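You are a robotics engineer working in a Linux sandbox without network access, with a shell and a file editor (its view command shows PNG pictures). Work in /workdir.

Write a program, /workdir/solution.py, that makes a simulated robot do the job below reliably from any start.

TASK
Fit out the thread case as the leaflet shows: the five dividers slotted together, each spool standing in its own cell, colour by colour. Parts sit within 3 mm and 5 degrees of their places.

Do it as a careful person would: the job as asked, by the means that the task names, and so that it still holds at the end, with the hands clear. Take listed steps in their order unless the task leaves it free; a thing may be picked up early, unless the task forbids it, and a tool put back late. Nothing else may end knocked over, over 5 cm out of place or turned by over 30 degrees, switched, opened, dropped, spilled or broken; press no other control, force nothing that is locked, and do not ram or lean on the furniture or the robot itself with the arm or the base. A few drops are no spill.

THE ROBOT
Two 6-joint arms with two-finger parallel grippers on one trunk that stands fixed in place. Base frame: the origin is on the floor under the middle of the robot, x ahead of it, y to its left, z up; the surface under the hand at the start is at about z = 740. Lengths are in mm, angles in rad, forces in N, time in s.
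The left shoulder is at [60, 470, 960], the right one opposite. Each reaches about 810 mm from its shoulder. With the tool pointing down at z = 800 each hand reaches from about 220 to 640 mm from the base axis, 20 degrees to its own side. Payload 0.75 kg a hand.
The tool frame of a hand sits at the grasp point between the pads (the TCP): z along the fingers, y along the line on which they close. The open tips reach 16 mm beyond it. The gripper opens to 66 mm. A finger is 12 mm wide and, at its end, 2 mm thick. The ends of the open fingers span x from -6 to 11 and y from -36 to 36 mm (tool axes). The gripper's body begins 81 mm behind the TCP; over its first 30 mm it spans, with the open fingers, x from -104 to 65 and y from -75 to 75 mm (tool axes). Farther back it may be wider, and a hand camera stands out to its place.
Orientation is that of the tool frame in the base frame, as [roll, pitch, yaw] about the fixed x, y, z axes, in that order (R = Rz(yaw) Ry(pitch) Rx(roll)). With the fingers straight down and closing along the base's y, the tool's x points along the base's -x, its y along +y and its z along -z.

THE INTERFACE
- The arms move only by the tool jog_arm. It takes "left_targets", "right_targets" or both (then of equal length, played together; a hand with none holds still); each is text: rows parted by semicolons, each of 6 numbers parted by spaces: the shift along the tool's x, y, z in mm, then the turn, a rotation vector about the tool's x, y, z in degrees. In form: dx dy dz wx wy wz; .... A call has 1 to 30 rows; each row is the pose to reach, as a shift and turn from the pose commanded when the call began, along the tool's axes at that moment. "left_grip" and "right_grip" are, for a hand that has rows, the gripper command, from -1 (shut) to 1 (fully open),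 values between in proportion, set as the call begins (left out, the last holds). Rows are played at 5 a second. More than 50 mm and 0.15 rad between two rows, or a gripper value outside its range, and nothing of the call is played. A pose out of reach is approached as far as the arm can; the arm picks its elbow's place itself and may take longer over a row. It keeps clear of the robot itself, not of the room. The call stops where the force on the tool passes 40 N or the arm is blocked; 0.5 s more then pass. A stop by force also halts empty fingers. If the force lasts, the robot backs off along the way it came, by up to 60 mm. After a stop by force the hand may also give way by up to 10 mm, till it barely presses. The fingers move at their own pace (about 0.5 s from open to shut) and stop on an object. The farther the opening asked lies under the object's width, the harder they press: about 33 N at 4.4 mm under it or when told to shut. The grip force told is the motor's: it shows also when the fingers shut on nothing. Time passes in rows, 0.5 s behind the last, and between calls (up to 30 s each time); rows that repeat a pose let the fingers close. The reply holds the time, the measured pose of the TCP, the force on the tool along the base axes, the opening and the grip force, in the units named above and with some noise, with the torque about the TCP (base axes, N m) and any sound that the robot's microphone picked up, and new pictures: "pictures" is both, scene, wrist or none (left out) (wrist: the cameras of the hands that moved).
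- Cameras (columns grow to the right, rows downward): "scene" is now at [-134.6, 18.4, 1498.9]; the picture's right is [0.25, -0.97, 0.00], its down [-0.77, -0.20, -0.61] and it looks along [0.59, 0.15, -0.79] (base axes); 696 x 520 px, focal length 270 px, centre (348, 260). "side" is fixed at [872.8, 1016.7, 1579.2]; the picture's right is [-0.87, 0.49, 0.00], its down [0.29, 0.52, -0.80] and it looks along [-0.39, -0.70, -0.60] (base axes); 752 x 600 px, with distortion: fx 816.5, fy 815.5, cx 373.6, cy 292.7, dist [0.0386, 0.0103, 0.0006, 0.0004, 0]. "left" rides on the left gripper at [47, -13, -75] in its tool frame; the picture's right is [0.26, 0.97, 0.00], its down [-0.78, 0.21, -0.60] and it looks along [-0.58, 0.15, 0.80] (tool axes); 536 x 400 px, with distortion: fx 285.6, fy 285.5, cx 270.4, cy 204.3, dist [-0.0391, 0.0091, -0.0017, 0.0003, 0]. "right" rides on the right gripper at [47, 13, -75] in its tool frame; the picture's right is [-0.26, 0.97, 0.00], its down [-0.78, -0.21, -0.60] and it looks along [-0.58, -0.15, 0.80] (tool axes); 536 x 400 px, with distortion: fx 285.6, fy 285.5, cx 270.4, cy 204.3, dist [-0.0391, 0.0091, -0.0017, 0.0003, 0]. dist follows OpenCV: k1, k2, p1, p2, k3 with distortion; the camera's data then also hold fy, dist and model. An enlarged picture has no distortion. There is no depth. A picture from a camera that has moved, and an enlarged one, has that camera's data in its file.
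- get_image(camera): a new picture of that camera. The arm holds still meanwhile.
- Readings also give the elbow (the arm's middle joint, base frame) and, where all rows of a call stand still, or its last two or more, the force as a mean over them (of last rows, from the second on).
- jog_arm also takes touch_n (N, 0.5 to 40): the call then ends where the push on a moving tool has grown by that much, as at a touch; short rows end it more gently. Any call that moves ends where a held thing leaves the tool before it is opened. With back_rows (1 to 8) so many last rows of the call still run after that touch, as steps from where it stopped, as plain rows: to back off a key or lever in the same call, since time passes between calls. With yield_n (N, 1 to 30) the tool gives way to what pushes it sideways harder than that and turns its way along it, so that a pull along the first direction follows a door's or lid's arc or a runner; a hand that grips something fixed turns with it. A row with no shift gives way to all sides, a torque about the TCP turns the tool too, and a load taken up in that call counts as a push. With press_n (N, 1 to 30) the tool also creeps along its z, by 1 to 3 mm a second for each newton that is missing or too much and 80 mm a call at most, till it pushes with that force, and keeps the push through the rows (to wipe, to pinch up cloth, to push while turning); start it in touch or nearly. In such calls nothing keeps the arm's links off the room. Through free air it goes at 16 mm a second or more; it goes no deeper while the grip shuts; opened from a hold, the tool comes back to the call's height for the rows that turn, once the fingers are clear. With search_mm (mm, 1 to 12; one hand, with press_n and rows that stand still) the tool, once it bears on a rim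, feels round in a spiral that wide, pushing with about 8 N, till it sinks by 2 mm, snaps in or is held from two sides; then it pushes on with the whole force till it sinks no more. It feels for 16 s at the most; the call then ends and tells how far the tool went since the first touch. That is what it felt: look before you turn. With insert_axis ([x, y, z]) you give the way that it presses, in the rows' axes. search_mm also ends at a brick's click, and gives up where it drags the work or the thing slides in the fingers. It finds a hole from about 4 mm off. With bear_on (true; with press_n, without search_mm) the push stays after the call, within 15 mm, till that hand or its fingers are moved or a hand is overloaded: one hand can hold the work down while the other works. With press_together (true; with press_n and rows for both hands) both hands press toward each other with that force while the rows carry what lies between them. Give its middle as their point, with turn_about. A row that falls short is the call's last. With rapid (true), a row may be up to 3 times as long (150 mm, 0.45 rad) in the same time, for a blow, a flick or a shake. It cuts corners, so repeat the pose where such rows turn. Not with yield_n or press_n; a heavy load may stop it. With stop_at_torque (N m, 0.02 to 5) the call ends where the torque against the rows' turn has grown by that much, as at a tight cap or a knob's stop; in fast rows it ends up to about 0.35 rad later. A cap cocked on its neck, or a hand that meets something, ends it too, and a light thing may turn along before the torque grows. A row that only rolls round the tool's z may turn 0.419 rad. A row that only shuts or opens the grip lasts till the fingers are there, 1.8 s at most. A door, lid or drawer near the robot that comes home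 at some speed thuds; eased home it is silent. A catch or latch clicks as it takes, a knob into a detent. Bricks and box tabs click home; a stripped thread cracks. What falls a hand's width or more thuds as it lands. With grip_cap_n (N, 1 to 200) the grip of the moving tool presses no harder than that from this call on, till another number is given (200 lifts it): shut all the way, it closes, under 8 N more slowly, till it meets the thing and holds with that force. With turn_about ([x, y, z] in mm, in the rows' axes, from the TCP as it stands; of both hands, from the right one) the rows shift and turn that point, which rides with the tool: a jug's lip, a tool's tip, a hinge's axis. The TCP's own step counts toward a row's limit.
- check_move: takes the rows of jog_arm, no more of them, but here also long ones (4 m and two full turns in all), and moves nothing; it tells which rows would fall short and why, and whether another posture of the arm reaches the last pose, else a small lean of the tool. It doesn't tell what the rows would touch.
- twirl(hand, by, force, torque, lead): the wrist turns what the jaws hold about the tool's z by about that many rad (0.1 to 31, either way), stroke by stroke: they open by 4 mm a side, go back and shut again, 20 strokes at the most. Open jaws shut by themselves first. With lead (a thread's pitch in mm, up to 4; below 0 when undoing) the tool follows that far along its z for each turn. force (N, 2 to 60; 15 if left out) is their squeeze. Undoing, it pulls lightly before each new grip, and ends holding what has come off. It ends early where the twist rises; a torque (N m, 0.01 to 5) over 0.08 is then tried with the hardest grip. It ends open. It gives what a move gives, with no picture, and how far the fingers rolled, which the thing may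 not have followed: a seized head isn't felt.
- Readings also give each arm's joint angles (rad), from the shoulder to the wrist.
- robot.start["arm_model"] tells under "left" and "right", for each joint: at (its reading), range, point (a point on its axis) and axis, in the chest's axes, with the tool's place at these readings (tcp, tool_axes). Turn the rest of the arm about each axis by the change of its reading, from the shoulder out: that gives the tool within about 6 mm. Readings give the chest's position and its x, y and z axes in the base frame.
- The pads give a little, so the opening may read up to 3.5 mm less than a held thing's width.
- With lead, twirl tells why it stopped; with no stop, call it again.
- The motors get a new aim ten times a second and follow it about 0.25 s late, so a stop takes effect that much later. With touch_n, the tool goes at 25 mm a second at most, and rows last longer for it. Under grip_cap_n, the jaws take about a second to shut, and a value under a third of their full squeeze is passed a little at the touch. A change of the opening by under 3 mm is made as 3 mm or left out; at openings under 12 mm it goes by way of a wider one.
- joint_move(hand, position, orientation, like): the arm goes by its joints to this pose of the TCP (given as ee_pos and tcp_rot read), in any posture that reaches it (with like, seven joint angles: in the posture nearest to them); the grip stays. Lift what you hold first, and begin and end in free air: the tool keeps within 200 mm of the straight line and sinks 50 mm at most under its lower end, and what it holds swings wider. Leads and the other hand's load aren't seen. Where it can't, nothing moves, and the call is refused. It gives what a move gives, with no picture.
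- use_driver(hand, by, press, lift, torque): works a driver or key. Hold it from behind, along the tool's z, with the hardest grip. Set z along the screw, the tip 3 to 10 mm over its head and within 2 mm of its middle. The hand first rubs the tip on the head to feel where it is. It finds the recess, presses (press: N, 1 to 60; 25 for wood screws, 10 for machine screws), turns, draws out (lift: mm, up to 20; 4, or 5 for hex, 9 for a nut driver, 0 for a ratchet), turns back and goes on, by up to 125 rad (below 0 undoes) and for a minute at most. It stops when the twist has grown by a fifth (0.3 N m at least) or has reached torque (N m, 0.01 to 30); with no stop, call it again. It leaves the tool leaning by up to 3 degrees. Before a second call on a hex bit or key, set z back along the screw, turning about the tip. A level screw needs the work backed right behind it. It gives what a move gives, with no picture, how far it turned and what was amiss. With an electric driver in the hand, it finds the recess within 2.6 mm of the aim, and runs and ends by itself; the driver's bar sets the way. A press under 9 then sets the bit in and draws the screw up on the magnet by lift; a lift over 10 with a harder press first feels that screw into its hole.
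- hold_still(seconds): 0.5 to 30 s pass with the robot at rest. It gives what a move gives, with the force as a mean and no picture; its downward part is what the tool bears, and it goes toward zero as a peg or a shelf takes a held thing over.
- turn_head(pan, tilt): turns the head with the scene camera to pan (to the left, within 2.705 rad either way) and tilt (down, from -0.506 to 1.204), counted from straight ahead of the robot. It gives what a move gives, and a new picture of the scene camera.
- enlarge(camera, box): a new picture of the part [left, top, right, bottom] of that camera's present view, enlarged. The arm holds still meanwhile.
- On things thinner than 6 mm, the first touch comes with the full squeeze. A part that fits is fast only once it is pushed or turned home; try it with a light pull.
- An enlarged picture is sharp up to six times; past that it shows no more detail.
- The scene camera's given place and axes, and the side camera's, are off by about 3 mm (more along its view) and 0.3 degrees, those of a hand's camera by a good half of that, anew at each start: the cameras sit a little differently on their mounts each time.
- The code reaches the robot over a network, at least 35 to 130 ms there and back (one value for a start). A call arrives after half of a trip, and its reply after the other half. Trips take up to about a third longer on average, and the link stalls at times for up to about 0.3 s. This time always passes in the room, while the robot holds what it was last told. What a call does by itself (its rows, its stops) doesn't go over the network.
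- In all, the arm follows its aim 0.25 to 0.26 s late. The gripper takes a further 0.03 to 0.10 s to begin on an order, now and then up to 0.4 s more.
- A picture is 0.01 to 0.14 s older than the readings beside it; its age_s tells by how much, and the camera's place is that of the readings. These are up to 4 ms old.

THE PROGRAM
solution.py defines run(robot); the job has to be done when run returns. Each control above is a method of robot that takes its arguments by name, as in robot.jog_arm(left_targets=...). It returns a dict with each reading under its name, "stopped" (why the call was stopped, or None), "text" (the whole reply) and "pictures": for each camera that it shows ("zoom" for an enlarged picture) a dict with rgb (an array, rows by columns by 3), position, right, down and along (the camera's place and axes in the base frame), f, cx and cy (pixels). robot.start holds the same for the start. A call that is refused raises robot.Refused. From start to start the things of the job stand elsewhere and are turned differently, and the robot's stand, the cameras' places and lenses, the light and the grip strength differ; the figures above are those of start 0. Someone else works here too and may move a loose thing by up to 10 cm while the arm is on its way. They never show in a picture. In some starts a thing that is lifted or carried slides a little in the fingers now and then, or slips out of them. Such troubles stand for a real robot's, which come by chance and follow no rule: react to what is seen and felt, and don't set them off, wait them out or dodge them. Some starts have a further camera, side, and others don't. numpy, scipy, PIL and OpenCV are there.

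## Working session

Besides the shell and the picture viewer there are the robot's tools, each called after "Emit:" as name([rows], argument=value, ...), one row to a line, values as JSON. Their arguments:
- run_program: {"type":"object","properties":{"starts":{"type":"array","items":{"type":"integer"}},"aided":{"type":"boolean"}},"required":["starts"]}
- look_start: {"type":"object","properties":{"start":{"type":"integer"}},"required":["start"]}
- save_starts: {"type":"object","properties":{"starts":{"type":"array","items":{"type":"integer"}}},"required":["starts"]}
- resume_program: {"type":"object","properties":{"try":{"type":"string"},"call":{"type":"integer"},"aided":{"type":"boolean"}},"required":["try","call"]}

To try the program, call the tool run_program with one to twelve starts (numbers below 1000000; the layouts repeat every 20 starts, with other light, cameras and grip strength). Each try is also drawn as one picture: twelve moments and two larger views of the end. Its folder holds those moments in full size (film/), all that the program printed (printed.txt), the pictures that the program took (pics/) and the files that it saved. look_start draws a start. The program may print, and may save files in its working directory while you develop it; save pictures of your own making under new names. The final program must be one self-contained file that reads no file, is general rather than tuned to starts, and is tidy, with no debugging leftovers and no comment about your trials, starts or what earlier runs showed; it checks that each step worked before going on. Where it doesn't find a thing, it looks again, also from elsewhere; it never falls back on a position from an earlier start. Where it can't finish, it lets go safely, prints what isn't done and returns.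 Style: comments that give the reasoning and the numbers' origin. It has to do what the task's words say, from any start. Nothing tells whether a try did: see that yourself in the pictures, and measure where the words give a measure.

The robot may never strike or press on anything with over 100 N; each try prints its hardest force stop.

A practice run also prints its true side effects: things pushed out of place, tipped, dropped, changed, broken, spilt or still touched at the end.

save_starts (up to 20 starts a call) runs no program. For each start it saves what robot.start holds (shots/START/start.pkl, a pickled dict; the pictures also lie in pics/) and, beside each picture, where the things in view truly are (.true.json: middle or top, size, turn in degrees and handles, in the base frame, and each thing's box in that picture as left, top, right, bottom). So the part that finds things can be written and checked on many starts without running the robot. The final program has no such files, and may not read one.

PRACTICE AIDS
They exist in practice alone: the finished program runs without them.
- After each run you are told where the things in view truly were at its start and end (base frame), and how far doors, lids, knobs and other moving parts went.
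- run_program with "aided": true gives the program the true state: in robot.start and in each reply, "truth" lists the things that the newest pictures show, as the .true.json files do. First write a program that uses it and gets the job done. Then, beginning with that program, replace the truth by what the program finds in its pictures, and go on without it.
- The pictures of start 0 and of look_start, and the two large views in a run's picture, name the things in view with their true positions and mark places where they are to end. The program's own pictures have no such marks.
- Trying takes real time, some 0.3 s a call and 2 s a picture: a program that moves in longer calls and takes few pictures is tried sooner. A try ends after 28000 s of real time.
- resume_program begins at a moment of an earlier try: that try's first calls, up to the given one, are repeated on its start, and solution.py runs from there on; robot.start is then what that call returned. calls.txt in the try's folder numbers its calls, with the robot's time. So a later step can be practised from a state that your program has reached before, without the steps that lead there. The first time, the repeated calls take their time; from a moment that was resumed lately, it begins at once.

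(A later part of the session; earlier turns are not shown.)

```bash
cd /workdir && ls && wc -l src/*.py && cat solution.py && cat dev/harness.py
```

```text
__pycache__
build.sh
dev
ls_truth.py
pics
runs
sheet.py
shots
solution.py
src
start0
v
   67 src/a_head.py
  220 src/b_shapes.py
  245 src/c_fit.py
   81 src/c_gfind.py
  244 src/d_arm.py
  233 src/e_room.py
  127 src/f_moves.py
  115 src/g_job.py
 1332 total
import sys; sys.path.insert(0,'/workdir/dev')
from harness import *
def run(robot):
    h=H(robot); J=Job(h.r)
    try:
        for a in J.arms: J.park(a)
        J.survey(); h.p('surveyed',time.process_time())
        a=J.left
        for b,s in ((J.case,.6),(J.rack,-.6)): J.view(a,b.middle,260,s); J.look(a,b)
        for d,slot in zip(J.dividers,SLOTS):
            plan=J.plan_divider(a,d,slot); h.p('plan',plan[0])
            if len(plan)<2: continue
            J.pick(a,d,plan[1],20,4,50); J.slot_in(a,plan[2])
        a=J.right
        for b,s in ((J.case,.6),(J.board,-.6)): J.view(a,b.middle,280,s); J.look(a,b)
        for sp,cell in list(zip(J.spools,CELLS))[:4]:
            plan=J.plan_spool(a,sp,J.case.pose@cell); h.p('plan',plan[0])
            if len(plan)<2: continue
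            J.pick(a,sp,plan[1],52,THREAD,70); J.stand(a,cell)
        J.park(a)
    except Exception as e: h.p(traceback.format_exc()); print(repr(e))
    h.p('cpu',time.process_time(),'real',time.time()-h.t0)
from util import *
from basic import Rec
import traceback
class H:
    def __init__(s,robot):
        s.r=Rec(robot); s.f=open('trace.txt','w'); sol.LOG=s.log; s.t0=time.time(); os.makedirs('looks',exist_ok=True)
    def p(s,*a): print('[%d t=%.0f]'%(s.r.n,getattr(s.r,'last',{}).get('t',0) if s.r.n else 0),*a,file=s.f,flush=True)
    def log(s,kind,*a):
        if kind=='look':
            arm,fit,w,h,hand,reach,wanted=a
            sp=lambda *k:'%.2f/%d'%fit.support(*k)
            s.p('  look',arm.side[0],'reach %.0f'%reach,'w',sp(None,w),'h',sp(None,h),*[b.name+' '+sp(b,w)+' '+sp(b,h) for b in wanted],'moved',(hand.moved/[1,1,1,DEG,DEG,DEG]).round(1))
            A,B=draw(w,fit.edges,1.3),draw(h,fit.edges,1); n=min(len(A),len(B))
            cv2.imwrite('looks/%04d.jpg'%s.r.n,np.hstack([A[:n],B[:n]]))
        elif kind=='c':
            arm=a[2]; s.p(a[0],np.round(a[1],1).ravel(),'dq',((arm.q-arm.goal)*1000).round(),'w %.1f'%arm.width,'hold',arm.hold[:3,3].round(1),(Rotation.from_matrix(arm.hold[:3,:3]).as_euler('zyx')/DEG).round(1))
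        else: s.p(kind,*a)
```

```bash
cd /workdir && cat src/a_head.py src/b_shapes.py
```

```text
"""Fit out the thread case: slot in the five dividers, then stand the twelve spools in their cells."""

import contextlib
import functools
import itertools

import cv2
import numpy as np
from scipy.spatial.transform import Rotation

cv2.setNumThreads(1)

# ---------------------------------------------------------------------------------------------
# Poses: 4 x 4 matrices in mm. A twist is a shift (mm) and a rotation vector (rad).
# ---------------------------------------------------------------------------------------------

X, Y, Z = np.eye(3)
DEG = np.pi / 180
inv, norm = np.linalg.inv, np.linalg.norm


def unit(v):
    return v / np.maximum(norm(v, axis=-1, keepdims=True), 1e-12)


def frame(rot, pos):
    pose = np.eye(4)
    pose[:3, :3], pose[:3, 3] = rot, pos
    return pose


def shift(x=0.0, y=0.0, z=0.0):
    return frame(np.eye(3), (x, y, z))


def turn(vector):
    return frame(cv2.Rodrigues(np.asarray(vector, float))[0], 0)


def carry(pose, points):
    return np.asarray(points, float) @ pose[:3, :3].T + pose[:3, 3]


def twist_to(goal, pose):
    """The twist, in base axes and about the pose's own origin, that takes pose to goal."""
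    spin = Rotation.from_matrix(goal[:3, :3] @ pose[:3, :3].T).as_rotvec()
    return np.r_[goal[:3, 3] - pose[:3, 3], spin]


def twisted(pose, twist, about=None):
    about = pose[:3, 3] if about is None else about
    return shift(*(about + twist[:3])) @ turn(twist[3:]) @ shift(*-about) @ pose


def heading(vector):
    return np.arctan2(vector[1], vector[0])


def wrapped(angle):
    return (angle + np.pi) % (2 * np.pi) - np.pi


def lean(pose):
    """The angle between the pose's z axis and straight up."""
    return np.arccos(np.clip(pose[2, 2], -1, 1))


# ---------------------------------------------------------------------------------------------
# The parts: sizes and colours, measured in enlarged pictures of them.
# ---------------------------------------------------------------------------------------------

TABLE = 740.0                       # height of the table top, from the task
PITCH = 52.0                        # from cell to cell: 48 mm of cell and 4 mm of divider
RIM, FLOOR = 42.0, 12.0             # heights in the case, above its underside
INNER, OUTER = (102.0, 76.0), (114.0, 88.0)     # half sizes of the case
GROOVE = (5.0, 5.0)                 # width and depth
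SPOOL_HEIGHT = 60.0

# A tone is (mean of the logs of R, G and B; log R/G; log G/B). Shade and exposure change only
# the first figure, and the cameras' casts move the other two by about 0.05.
TONES = {
    "table": (4.60, 0.02, 0.18), "board": (4.55, 0.18, 0.45), "felt": (3.70, 0.00, 0.30),
    "oak": (4.25, 0.43, 0.62), "birch": (4.60, 0.22, 0.54), "core": (4.60, 0.10, 0.24),
    "bore": (3.90, 0.08, 0.20), "brass": (4.10, 0.35, 1.00), "baize": (3.50, -0.05, 0.38),
    "paper": (4.80, 0.08, 0.27), "ink": (4.10, 0.17, 0.39), "robot": (3.80, 0.05, 0.10),
    "red": (3.85, 1.12, 0.21), "orange": (4.20, 0.68, 0.90), "yellow": (4.20, 0.27, 1.36),
    "green": (4.00, -0.48, 0.84), "teal": (4.05, -0.86, 0.22), "blue": (4.00, -0.17, -0.44),
    "purple": (4.15, 0.55, -0.47), "pink": (4.45, 0.56, 0.03), "brown": (3.70, 0.36, 0.44),
    "white": (4.87, 0.10, 0.24), "grey": (4.38, 0.08, 0.18), "black": (3.40, 0.07, 0.14),
}
STUFF = {name: number for number, name in enumerate(TONES)}
TONE = np.array(list(TONES.values()), np.float32)
# Strong colours pale in shade and in glare, so they are allowed to stray farther.
TONE_SPREAD = np.c_[np.full(len(TONE), 0.55),
                    0.07 + 0.17 * abs(TONE[:, 1:] - TONE[0, 1:])].astype(np.float32)
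SCATTER = np.random.default_rng(0).uniform(size=(400, 3))       # for sampling a volume


class Boxes:
    """A shape made of boxes along its own axes, each (stuff, x0, x1, y0, y1, z0, z1)."""

    def __init__(self, boxes, plain=()):
        self.stuff = np.array([STUFF[box[0]] for box in boxes])
        spans = np.sort(np.array([box[1:] for box in boxes], np.float32).reshape(-1, 3, 2))
        self.low, self.high = spans[..., 0], spans[..., 1]
        self.half = (self.high.max(0) - self.low.min(0)) / 2
        self.middle, self.radius = self.low.min(0) + self.half, norm(self.half)
        self.edges = [(np.insert(corner, axis, span[axis, 0]), axis, np.ptp(span[axis]))
                      for span, box in zip(spans, boxes) if box[0] not in plain
                      for axis in range(3)
                      for corner in itertools.product(*np.delete(span, axis, 0))]

    def outline(self, eye, step):
        """Points about a step apart on all edges, and the edges' directions there."""
        start, axis, length = (np.array(column) for column in zip(*self.edges))
        count = np.maximum(np.round(length / step), 1).astype(int)
        edge = np.repeat(np.arange(len(count)), count)
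        along = (np.arange(len(edge)) - (np.cumsum(count) - count)[edge] + 0.5) / count[edge]
        way = np.eye(3)[axis[edge]]
        return start[edge] + way * (along * length[edge])[:, None], way

    def cast(self, eye, rays):
        """For each ray the distance to the shape (inf if it misses), the stuff and the face."""
        slope = np.ascontiguousarray(1 / np.where(rays == 0, 1e-9, rays).T, np.float32)[:, None]
        a, b = (np.ascontiguousarray((ends - eye).T, np.float32)[..., None] * slope
                for ends in (self.low, self.high))
        near = np.minimum(a, b)
        enter = near.max(0)
        enter[(enter > np.maximum(a, b).min(0)) | (enter < 0)] = np.inf
        ray, box = np.arange(len(rays)), enter.argmin(0)
        return enter[box, ray], self.stuff[box], near[:, box, ray].argmax(0)

    def inside(self, stuff):
        boxes = np.resize(np.flatnonzero(self.stuff == stuff), len(SCATTER))
        return self.low[boxes] + SCATTER * (self.high - self.low)[boxes]

    def distance(self, points):
        gap = np.maximum(self.low - points[:, None], points[:, None] - self.high)
        return (norm(np.maximum(gap, 0), axis=2) + np.minimum(gap.max(2), 0)).min(1)


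class Drums:
    """A shape made of cone sections round its own z axis, each (stuff, z0, z1, r0, r1)."""

    def __init__(self, drums):
        self.stuff = np.array([STUFF[drum[0]] for drum in drums])
        self.drums = np.array([drum[1:] for drum in drums], float)
        self.half = np.array([self.drums[:, 2:].max()] * 2 + [self.drums[:, 1].max() / 2])
        self.middle, self.radius = Z * self.half, norm(self.half[1:])

    def outline(self, eye, step):
        points, ways = [], []
        for z0, z1, r0, r1 in self.drums:
            for z, r in ((z0, r0), (z1, r1)):
                angle = np.linspace(0, 2 * np.pi, max(12, int(2 * np.pi * r / step)), False)
                points.append(np.c_[r * np.cos(angle), r * np.sin(angle), 0 * angle + z])
                ways.append(np.c_[-np.sin(angle), np.cos(angle), 0 * angle])
            # The two lines along which the line of sight grazes the mantle.
            graze = (r0 + (r1 - r0) * (eye[2] - z0) / (z1 - z0)) / max(norm(eye[:2]), 1e-6)
            for angle in heading(eye) + np.arccos([graze] * 2) * (1, -1) if abs(graze) < 1 else ():
                out = np.array([np.cos(angle), np.sin(angle), 0])
                line = (r1 - r0) * out + (z1 - z0) * Z
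                count = max(1, round(norm(line) / step))
                points.append(r0 * out + z0 * Z + np.outer(np.arange(count) + 0.5, line / count))
                ways.append(np.tile(unit(line), (count, 1)))
        return np.vstack(points), np.vstack(ways)

    def cast(self, eye, rays):
        z0, z1, r0, r1 = self.drums.T
        taper = (r1 - r0) / (z1 - z0)
        flat, rise = rays[:, :2], rays[:, 2:] + 1e-12
        at_eye = r0 + taper * (eye[2] - z0)
        square, cross, far = (flat ** 2).sum(1)[:, None], flat @ eye[:2, None], eye[:2] @ eye[:2]
        a, b = square - (taper * rise) ** 2, cross - at_eye * taper * rise
        root = b * b - a * (far - at_eye ** 2)
        mantle = (-b - np.sqrt(abs(root))) / a
        height = eye[2] + mantle * rise
        mantle[(root < 0) | (height < z0) | (height > z1)] = np.inf
        cap = (np.where(rise < 0, z1, z0) - eye[2]) / rise
        cap[far + 2 * cap * cross + cap ** 2 * square > np.where(rise < 0, r1, r0) ** 2] = np.inf
        both = np.c_[mantle, cap]
        both[both < 0] = np.inf
        face = both.argmin(1)
        return both[np.arange(len(rays)), face], self.stuff[face % len(z0)], face

    def inside(self, stuff):
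        drums = self.drums[self.stuff == stuff]
        size = drums[:, 2:].max() * np.sqrt(2)
        return (SCATTER - (0.5, 0.5, 0)) * (size, size, np.ptp(drums[:, :2])) + Z * drums[0, 0]

    def distance(self, points):
        z0, z1, r0, r1 = self.drums.T
        out = norm(points[:, :2], axis=1)[:, None] - np.maximum(r0, r1)
        over = np.maximum(z0 - points[:, 2:], points[:, 2:] - z1)
        outside = np.hypot(np.maximum(out, 0), np.maximum(over, 0))
        return (outside + np.minimum(np.maximum(out, over), 0)).min(1)


def between(half, cuts, width):
    """The pieces that are left of -half..half after slots of that width are cut out."""
    ends = [-half, *(cut + side * width / 2 for cut in cuts for side in (-1, 1)), half]
    return zip(ends[::2], ends[1::2])


SHORT_AT, LONG_AT = (-PITCH, 0.0, PITCH), (-PITCH / 2, PITCH / 2)


def case_shape():
    """Origin in the middle of the underside, x along the long side, the knob towards -y."""
    (ix, iy), (ox, oy), (width, depth) = INNER, OUTER, GROOVE
    boxes = [("felt", -ix - depth, ix + depth, -iy - depth, iy + depth, 1, FLOOR),
             ("brass", -9, 9, -oy, -oy - 18, 15, 33)]
    for s in (-1, 1):
        boxes += [("oak", -ox, ox, s * (iy + depth), s * oy, 0, RIM),
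                  ("oak", s * (ix + depth), s * ox, -oy, oy, 0, RIM)]
        boxes += [("oak", a, b, s * iy, s * (iy + depth), FLOOR, RIM)
                  for a, b in between(ix + depth, SHORT_AT, width)]
        boxes += [("oak", s * ix, s * (ix + depth), a, b, FLOOR, RIM)
                  for a, b in between(iy, LONG_AT, width)]
    return Boxes(boxes, plain=("brass",))


def divider_shape(long):
    """Origin in the middle, x along it, z up. Long ones are notched above, short ones below."""
    half, cuts, up = (106.5, SHORT_AT, 15) if long else (80.5, LONG_AT, -15)
    return Boxes([("birch", -half, half, -2, 2, -up, 0)]
                 + [("birch", a, b, -2, 2, 0, up) for a, b in between(half, cuts, GROOVE[0])])


RACK_AT = (-72.0, 72.0, -36.0, 0.0, 36.0)       # the rack's slots: two long ones, three short ones
PLANK = 8.0                                     # thickness of the rack's base and of the board


def rack_shape():
    """Origin in the middle of the underside, x along the dividers."""
    return Boxes([("birch", -124.5, 124.5, -94.5, 94.5, 0, PLANK - 0.5),
                  ("baize", -118.5, 118.5, -88.5, 88.5, 1, PLANK)]
                 + [("oak", x - 4, x + 4, a, b, PLANK, PLANK + 10) for x in (-59, 59)
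                    for a, b in between(84.5, sorted(RACK_AT), 5)])


def board_shape():
    return Boxes([("board", -140, 140, -104, 104, 0, PLANK)])


LEANING = shift(z=5) @ turn(Y * 30 * DEG)       # how the leaflet stands on its foot


def leaflet_shape():
    """An A3 card, origin in the middle of its lower edge, with its eight drawings as patches."""
    drawings = [(-151, 69, 46, 36), (-50, 72, 40, 26), (52, 59, 40, 26), (153, 59, 40, 26)]
    drawings += [(y, 191, 40, 26) for y in (-151, -50, 52, 153)]
    return Boxes([("paper", 0, 8, -212, 212, -2, 303)]
                 + [("ink", -0.1, 1, y - w, y + w, z - h, z + h) for y, z, w, h in drawings],
                 plain=("ink",))


def spool_shape(colour):
    """Origin in the middle of the foot, z up: flange, thread, shoulder, tube and its bore."""
    return Drums([("core", 0, 2.5, 18, 18), (colour, 3.5, 8, 15.8, 16.8), (colour, 8, 50, 16.8, 16.8),
                  (colour, 50, 55, 16.8, 15), ("core", 55, SPOOL_HEIGHT, 5.7, 5.7),
                  ("bore", 59.9, SPOOL_HEIGHT + 0.01, 4.2, 4.2)])


LYING = shift(-SPOOL_HEIGHT / 2, 0, 18) @ turn(Y * 91.4 * DEG)    # on its flange and its shoulder
HALF_TURN = turn(Z * np.pi)


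class Body:
    def __init__(self, name, shape, pose=None, on=None):
        self.name, self.shape, self.pose = name, shape, pose
        self.on = on                # the body or arm that carries it; None for the table

    @property
    def middle(self):
        return carry(self.pose, self.shape.middle)

    def distance(self, points):
        return self.shape.distance(carry(inv(self.pose), np.atleast_2d(points)))


# The deck that the arms stand on; it juts out over the table's edge.
DECK = Body("deck", Boxes([("robot", -300, 181, -640, 640, 788, 834)]
                         + [("robot", -30, 150, y - 90, y + 90, 834, 1000) for y in (-470, 470)]),
            np.eye(4))
```

```bash
cd /workdir && cat src/c_fit.py src/c_gfind.py
```

```text
# ---------------------------------------------------------------------------------------------
# Measuring: the parts' edges are drawn into the pictures and moved until they meet the real ones.
# ---------------------------------------------------------------------------------------------

def tones(rgb):
    r, g, b = np.moveaxis(np.log(rgb + np.float32(6)), -1, 0)     # 6: above the cameras' grain
    return np.stack([(r + g + b) / 3, r - g, g - b], -1)


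def likeness(tone, stuff):
    """0..1: how well tones pass for that stuff; long-tailed, since shadows are tinted."""
    expected = TONE[stuff]
    off = tone - expected
    # The 6 that is added before the log makes a colour paler in deep shade.
    pale = (1 - 6 * np.exp(-tone[..., :1])) / (1 - 6 * np.exp(-expected[..., :1]))
    off[..., 1:] += expected[..., 1:] * (1 - pale)
    return (1 + ((off / TONE_SPREAD[stuff]) ** 2).sum(-1) / 8) ** -3


class Picture:
    def __init__(self, data, balance=1.0):
        self.rgb = np.asarray(data["rgb"], np.float32) * np.float32(balance)
        self.size = np.array(self.rgb.shape[1::-1])
        self.focal = np.array([data["f"], data.get("fy", data["f"])])
        self.centre = np.array([data["cx"], data["cy"]]) - 0.5     # the data count from a corner
        self.dist = np.array(data.get("dist", np.zeros(5)), float)
        u, _, v = np.linalg.svd(np.c_[data["right"], data["down"], data["along"]])
        self.pose = frame(u @ v, data["position"])
        self.hidden = np.zeros(self.rgb.shape[:2], np.uint8)      # where the robot is in the way

    def project(self, points):
        """The pixels of points in the base frame, and their depths."""
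        local = (np.atleast_2d(points) - self.pose[:3, 3]) @ self.pose[:3, :3]
        x, y = (local[:, :2] / np.maximum(local[:, 2:], 1)).T
        k1, k2, p1, p2, k3 = self.dist
        r2 = np.minimum(x * x + y * y, 2)
        gain = 1 + r2 * (k1 + r2 * (k2 + r2 * k3)) + 2 * np.clip(p1 * y + p2 * x, -0.01, 0.01)
        return np.c_[x * gain + p2 * r2, y * gain + p1 * r2] * self.focal + self.centre, local[:, 2]

    def rays(self, pixels):
        flat = (np.reshape(pixels, (-1, 1, 2)) - self.centre) / self.focal
        flat = cv2.undistortPoints(flat, np.eye(3), self.dist)[:, 0]
        return unit(np.c_[flat, np.ones(len(flat))]) @ self.pose[:3, :3].T

    def shows(self, pixels):
        cell = np.clip(np.round(pixels), 0, self.size - 1).astype(int)
        inside = ((pixels > 1) & (pixels < self.size - 2)).all(-1)
        return inside & (self.hidden[cell[..., 1], cell[..., 0]] == 0)

    def colours(self, pixels):
        return cv2.remap(self.rgb, pixels.astype(np.float32), None, cv2.INTER_LINEAR,
                         borderMode=cv2.BORDER_REPLICATE)

    def balance(self):
        """The gains that take out the camera's cast, by giving the table its known tone."""
        tone = tones(cv2.blur(self.rgb, (5, 5))[self.hidden == 0]) - TONE[STUFF["table"]]
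        table = tone[(abs(tone) < (0.5, 0.14, 0.14)).all(1)]
        light, red, yellow = np.median(table, 0) if len(table) > 5000 else (0, 0, 0)
        return np.exp(-np.array([red, 0, -yellow]) + (red - yellow) / 3 - light)

    def hide(self, corners):
        """Leave out what lies behind the convex hull of these points."""
        pixels, depth = self.project(corners)
        if (depth > 1).sum() > 2:
            hull = cv2.convexHull(np.clip(pixels[depth > 1], -9000, 9000).astype(np.int32))
            cv2.fillConvexPoly(self.hidden, hull, 1)


def cast(bodies, eye, rays):
    """What each ray meets first: distance, stuff, and a number for the face (-1: the table)."""
    distance = np.full(len(rays), np.inf)
    stuff, face = np.full(len(rays), STUFF["table"]), np.full(len(rays), -1)
    for number, body in enumerate(bodies):
        middle = body.middle - eye
        near = np.flatnonzero(middle @ middle - (rays @ middle) ** 2 < body.shape.radius ** 2)
        if len(near):
            hit = body.shape.cast(carry(inv(body.pose), eye), rays[near] @ body.pose[:3, :3])
            first = hit[0] < distance[near]
            near = near[first]
            distance[near], stuff[near] = hit[0][first], hit[1][first]
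            face[near] = hit[2][first] + 100 * number
    return distance, stuff, face


class Edges:
    """Points on the edges of a body that a picture should show, each with the places across
    the edge where the picture has a step between the two colours that are to be expected."""

    CHOICES = 4

    def __init__(self, picture, body, bodies, reach, spacing):
        self.picture, self.body = picture, body
        self.count = 0
        eye = picture.pose[:3, 3]
        step = spacing * max(norm(body.middle - eye) - body.shape.radius / 2, 70) / picture.focal[0]
        local, ways = body.shape.outline(carry(inv(body.pose), eye), step)
        points = carry(body.pose, local)
        pixels, depth = picture.project(points)
        keep = np.flatnonzero(picture.shows(pixels) & (depth > 30))
        sight = points[keep] - eye
        keep = keep[cast(bodies, eye, unit(sight))[0] > norm(sight, axis=1) - 1]
        if not len(keep):
            return
        along = picture.project(carry(body.pose, local[keep] + 0.1 * ways[keep]))[0] - pixels[keep]
        across = unit(along)[:, ::-1] * (1, -1)
        # Edges seen end on, or shared by two boxes, would count many times over.
        slant = np.round(heading(across.T) / (np.pi / 4)).astype(int) % 4
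        cell = (pixels[keep] / (0.7 * spacing)).astype(int)
        sides = pixels[keep, None] + across[:, None] * np.array([-2.5, -0.4, 0.4, 2.5])[:, None]
        _, stuff, face = (a.reshape(-1, 4) for a in cast(bodies, eye, picture.rays(sides)))
        crease = stuff[:, 1] == stuff[:, 2]
        good = (stuff[:, 0] == stuff[:, 1]) & (stuff[:, 2] == stuff[:, 3])
        good &= ~crease | ((face[:, 1] != face[:, 2]) & (face[:, 0] == face[:, 1])
                           & (face[:, 2] == face[:, 3]) & (reach < 2))
        good &= (stuff != STUFF["brass"]).all(1) & picture.shows(sides).all(1)
        good = np.flatnonzero(good)
        good = good[np.unique(((cell[:, 0] * 1000 + cell[:, 1]) * 4 + slant)[good], return_index=True)[1]]
        keep, self.count = keep[good], len(good)
        if self.count:
            self.local, self.pixels, self.across = local[keep], pixels[keep], across[good]
            self.crease = crease[good]
            self.reach = np.clip(reach * picture.focal[0] / depth[keep], 2.5, 90)
            self.search(stuff[good, 1, None], stuff[good, 2, None])

    def search(self, before, behind):
        half = int(self.reach.max()) + 4
        offsets = np.arange(-half, half + 1)
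        line = self.pixels[:, None] + self.across[:, None] * offsets[:, None]
        aside = self.across[:, None, ::-1] * (1.2, -1.2)
        rgb = sum(self.picture.colours(line + k * aside) for k in (-1, 0, 1)) / 3
        slope = norm(rgb[:, 2:] - rgb[:, :-2], axis=2)
        left, mid, right = slope[:, :-2], slope[:, 1:-1], slope[:, 2:]
        seen = self.picture.shows(line)
        peak = (mid >= left) & (mid > right) & (mid > 5) & seen[:, :-4] & seen[:, 4:]
        row, at = np.nonzero(peak & (abs(offsets[2:-2]) <= self.reach[:, None]))
        a, b = tones(rgb[row, at]), tones(rgb[row, at + 4])
        before, behind = before[row, 0], behind[row, 0]
        a_fits, b_fits = likeness(a, before), likeness(b, behind)
        # A shadow's edge has the same stuff on both sides, and a wrong edge has them swapped.
        rivals = (a_fits + likeness(a, behind)) * (b_fits + likeness(b, before))
        score = np.where(before == behind, 0.5, a_fits * b_fits / rivals) * (a_fits * b_fits) ** 0.25
        weight = np.zeros(mid.shape)
        weight[row, at] = score * (1 - np.exp(-((a - b) ** 2).sum(1) / 0.2 ** 2))
        place = offsets[2:-2] + 0.5 * (right - left) / np.maximum(2 * mid - left - right, 1e-3)
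        best = np.argsort(-weight, axis=1)[:, :self.CHOICES]
        self.weight = np.take_along_axis(weight, best, 1)
        self.place = np.where(self.weight > 0, np.take_along_axis(place, best, 1), 0)

    def slopes(self, freedoms):
        """How many pixels each point moves across its edge for a unit of each freedom."""
        points = carry(self.body.pose, self.local)
        here = self.picture.project(points)[0]
        pull = np.stack([((self.picture.project(points + 0.01 * axis)[0] - here)
                          * self.across).sum(1) / 0.01 for axis in (X, Y, Z)], 1)
        return np.hstack([((self.body in f.things) - (self.picture in f.things))
                          * np.c_[pull, np.cross(points - f.about, pull)] @ f.basis
                          for f in freedoms])


class Freedom:
    """Bodies and pictures that may move as one. Each column of basis is a twist about a point,
    by one standard deviation."""

    def __init__(self, things, about, basis):
        self.things, self.about, self.basis = things, np.array(about), basis
        self.moved, self.spread = np.zeros(6), None     # a fit's twist and its covariance


def leeway(things, mm, degrees, axes=np.eye(3)):
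    """A freedom of so many mm along and degrees about axes through the first thing's origin."""
    spread = np.r_[np.broadcast_to(mm, 3), np.broadcast_to(degrees, 3) * DEG]
    return Freedom(things, things[0].pose[:3, 3], (np.kron(np.eye(2), axes) * spread)[:, spread > 0])


def sliding(things, mm, degrees):
    return leeway(things, (mm, mm, 0), (0, 0, degrees))


class Fit:
    """Moves things within their freedoms until the bodies' edges lie on those in the pictures.
    looks pairs each picture with the bodies to look for in it; bodies are all that may be in
    the way or behind; reach is how far (mm) an edge may be from where it is expected."""

    def __init__(self, looks, bodies, freedoms, reach, guesses=1):
        sizes = [f.basis.shape[1] for f in freedoms]
        parts = [slice(end - size, end) for size, end in zip(sizes, np.cumsum(sizes))]
        self.moved, self.edges = np.zeros(sum(sizes)), []
        spread = np.eye(sum(sizes))
        reaches = [reach / 2.5 ** k for k in range(6) if reach / 2.5 ** k > 1.5] + [1.0]
        for reach in reaches:
            spacing = 9 if reach > 4 else 5
            self.edges = [edges for picture, wanted in looks for body in wanted
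                          if (edges := Edges(picture, body, bodies, reach, spacing)).count]
            if not self.edges:
                break
            step, spread = self.solve(freedoms, guesses if reach == reaches[0] else 1)
            self.moved += step
            for freedom, part in zip(freedoms, parts):
                twist = freedom.basis @ step[part]
                for thing in freedom.things:
                    thing.pose = twisted(thing.pose, twist, freedom.about)
                freedom.about += twist[:3]
                freedom.moved += twist
        for freedom, part in zip(freedoms, parts):
            freedom.spread = freedom.basis @ spread[part, part] @ freedom.basis.T

    def solve(self, freedoms, guesses):
        """Weighted least squares with soft matches that are drawn in step by step."""
        slopes = np.vstack([edges.slopes(freedoms) for edges in self.edges])
        place, weight, reach = (np.concatenate([getattr(edges, name) for edges in self.edges])
                                for name in ("place", "weight", "reach"))
        size = slopes.shape[1]

        def match(step, blur):
            share = weight * np.exp(-0.5 * ((place - (slopes @ step)[:, None]) / blur[:, None]) ** 2)
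            total = share.sum(1)
            return (share * place).sum(1) / (total + 1e-12), total / (total + 0.08)

        starts = np.random.default_rng(0).normal(size=(guesses, size))
        starts *= 0.4 / np.sqrt(((slopes @ starts.T / reach[:, None]) ** 2).mean() + 0.16)
        starts[0] = 0
        found = []
        for step in starts:
            for part in (0.5, 0.35, 0.25, 0.2, 0.15, 0.12, 0.1, 0.1)[2 * bool(step.any()):]:
                blur = np.maximum(reach * part, 0.7)
                aim, trust = match(step, blur)
                # Neighbouring points share their errors: about six count as one.
                rows = slopes.T * (trust / (6 * blur ** 2))
                spread = inv(rows @ slopes + np.eye(size))
                step = spread @ (rows @ aim - self.moved)
            found.append((trust.sum() - ((self.moved + step) ** 2).sum(), step, spread, trust))
        _, step, spread, trust = max(found, key=lambda result: result[0])
        ends = np.cumsum([edges.count for edges in self.edges])
        for edges, part in zip(self.edges, np.split(trust, ends)):
            edges.met = part > 0.4
        return step, spread

    def support(self, body=None, picture=None):
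        """The share of the expected outline that was found, and the number of points found."""
        met = [edges.met[~edges.crease] for edges in self.edges
               if body in (None, edges.body) and picture in (None, edges.picture)]
        met = np.concatenate(met + [[]])
        return met.sum() / (len(met) + 3), int(met.sum())


# ---------------------------------------------------------------------------------------------
# Finding: where would a part explain the colours that the known things leave unexplained?
# ---------------------------------------------------------------------------------------------

class TopView:
    """Pictures from one camera, laid out on the plane of the table in steps of so many mm."""

    def __init__(self, pictures, step):
        self.eye, self.step = pictures[0].pose[:3, 3], step
        self.points = self.grid(np.arange(60, 1400, step), np.arange(-900, 900, step)) + Z * TABLE
        size = self.points.shape[:2]
        self.tone, self.rough = np.full(size + (3,), 4, np.float32), np.zeros(size, np.float32)
        self.seen = np.zeros(size, bool)
        for picture in pictures:
            pixels, depth = picture.project(self.points.reshape(-1, 3))
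            pixels = np.clip(pixels, -9, 9000).reshape(*size, 2).astype(np.float32)
            shown = picture.shows(pixels) & (depth.reshape(size) > 30)
            tone = tones(cv2.GaussianBlur(picture.rgb, None, 1))
            grain = abs(tone[..., 0] - cv2.GaussianBlur(tone[..., 0], None, 2.5))
            rough = cv2.GaussianBlur(grain, None, 2) / np.median(grain)
            for layer, image in ((self.tone, tone), (self.rough, rough)):
                layer[shown] = cv2.remap(image, pixels, None, cv2.INTER_LINEAR)[shown]
            self.seen |= shown

    @staticmethod
    def grid(xs, ys):
        return np.stack(np.meshgrid(xs, ys, 0.0, indexing="ij"), -1)[:, :, 0]

    def table(self):
        """The table top: the rectangle round all large, light patches of hardly any colour."""
        light, red, yellow = np.moveaxis(self.tone, -1, 0)
        like = self.seen & (light > 4.0) & (abs(red) < 0.15) & (yellow < 0.33)
        like = cv2.morphologyEx(np.uint8(like & (self.points[..., 0] < 1000)), cv2.MORPH_OPEN, None)
        _, patch, figures, _ = cv2.connectedComponentsWithStats(like)
        large = (figures[:, cv2.CC_STAT_AREA] * self.step ** 2 > 250 ** 2)[patch] & (like > 0)
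        middle, (a, b), angle = cv2.minAreaRect(np.float32(self.points[large, :2]))
        return Body("table", Boxes([("table", -a / 2, a / 2, -b / 2, b / 2, -900, 900)]),
                    shift(*middle, TABLE) @ turn(Z * angle * DEG))

    def guesses(self, shape, rests, known, table, count):
        """The likeliest poses of a shape: each is one of the rests, shifted over the table."""
        stuff = np.zeros(self.seen.shape, int)
        stuff[self.seen] = cast(known, self.eye, unit(self.points[self.seen] - self.eye))[1]
        # The table and the board are smooth, which tells them from grey and white thread.
        smooth = np.isin(stuff, (STUFF["table"], STUFF["board"]))
        explained = likeness(self.tone, stuff) / (1 + smooth * (self.rough / 3) ** 4)
        beyond = table.distance(self.points.reshape(-1, 3)).reshape(stuff.shape)
        explained[np.isin(stuff, (STUFF["paper"], STUFF["ink"]))] = 1
        floor = beyond > 0
        explained[floor] = np.clip(3 * likeness(self.tone[floor], STUFF["oak"]), 0.15, 1)
        half = int(1.3 * shape.radius / self.step) + 4          # room for its slanted outline
        gain = {s: np.pad(self.seen * np.log((likeness(self.tone, s) + 0.1) / (explained + 0.1)),
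                          3 * half).astype(np.float32) for s in set(shape.stuff)}
        around = self.grid(*[np.arange(-half, half + 1) * self.step] * 2).reshape(-1, 3)
        allowed = (beyond < 25) & (self.points[..., 0] < 860) & (abs(self.points[..., 1]) < 720)
        found, block = [], 32                   # within a block the shape looks about the same
        for i, j in itertools.product(*(range(k.min(), k.max(), block) for k in allowed.nonzero())):
            sites = self.points[i:i + block, j:j + block]
            site = sites[len(sites) // 2, sites.shape[1] // 2]
            for rest in rests if self.seen[i:i + block + half, j:j + block].any() else ():
                pose = shift(*site) @ rest
                sight = carry(pose, shape.middle) - self.eye
                off = np.round((self.eye + sight * (TABLE - self.eye[2]) / sight[2] - site) / self.step)
                rays = unit(site + off * self.step + around - self.eye)
                stuff = cast([Body("", shape, pose)], self.eye, rays)[1].reshape(2 * half + 1, -1)
                a, b = np.clip(off[:2], -2 * half, 2 * half).astype(int) + (i, j) + 2 * half
                window = np.s_[a:a + len(sites) + 2 * half, b:b + sites.shape[1] + 2 * half]
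                score = sum(cv2.matchTemplate(gain[s][window], np.float32(stuff == s), cv2.TM_CCORR)
                            for s in gain) * allowed[i:i + block, j:j + block]
                peaks = (score == cv2.dilate(score, np.ones((7, 7)))) & (score > 5)
                found += [(s, shift(*p) @ rest) for s, p in zip(score[peaks], sites[peaks])]
        best = []
        for _, pose in sorted(found, key=lambda guess: -guess[0]):
            middle = carry(pose, shape.middle)
            if sum(norm(carry(other, shape.middle) - middle) < 40 for other in best) < 3:
                best.append(pose)
            if len(best) == count:
                break
        return best
```

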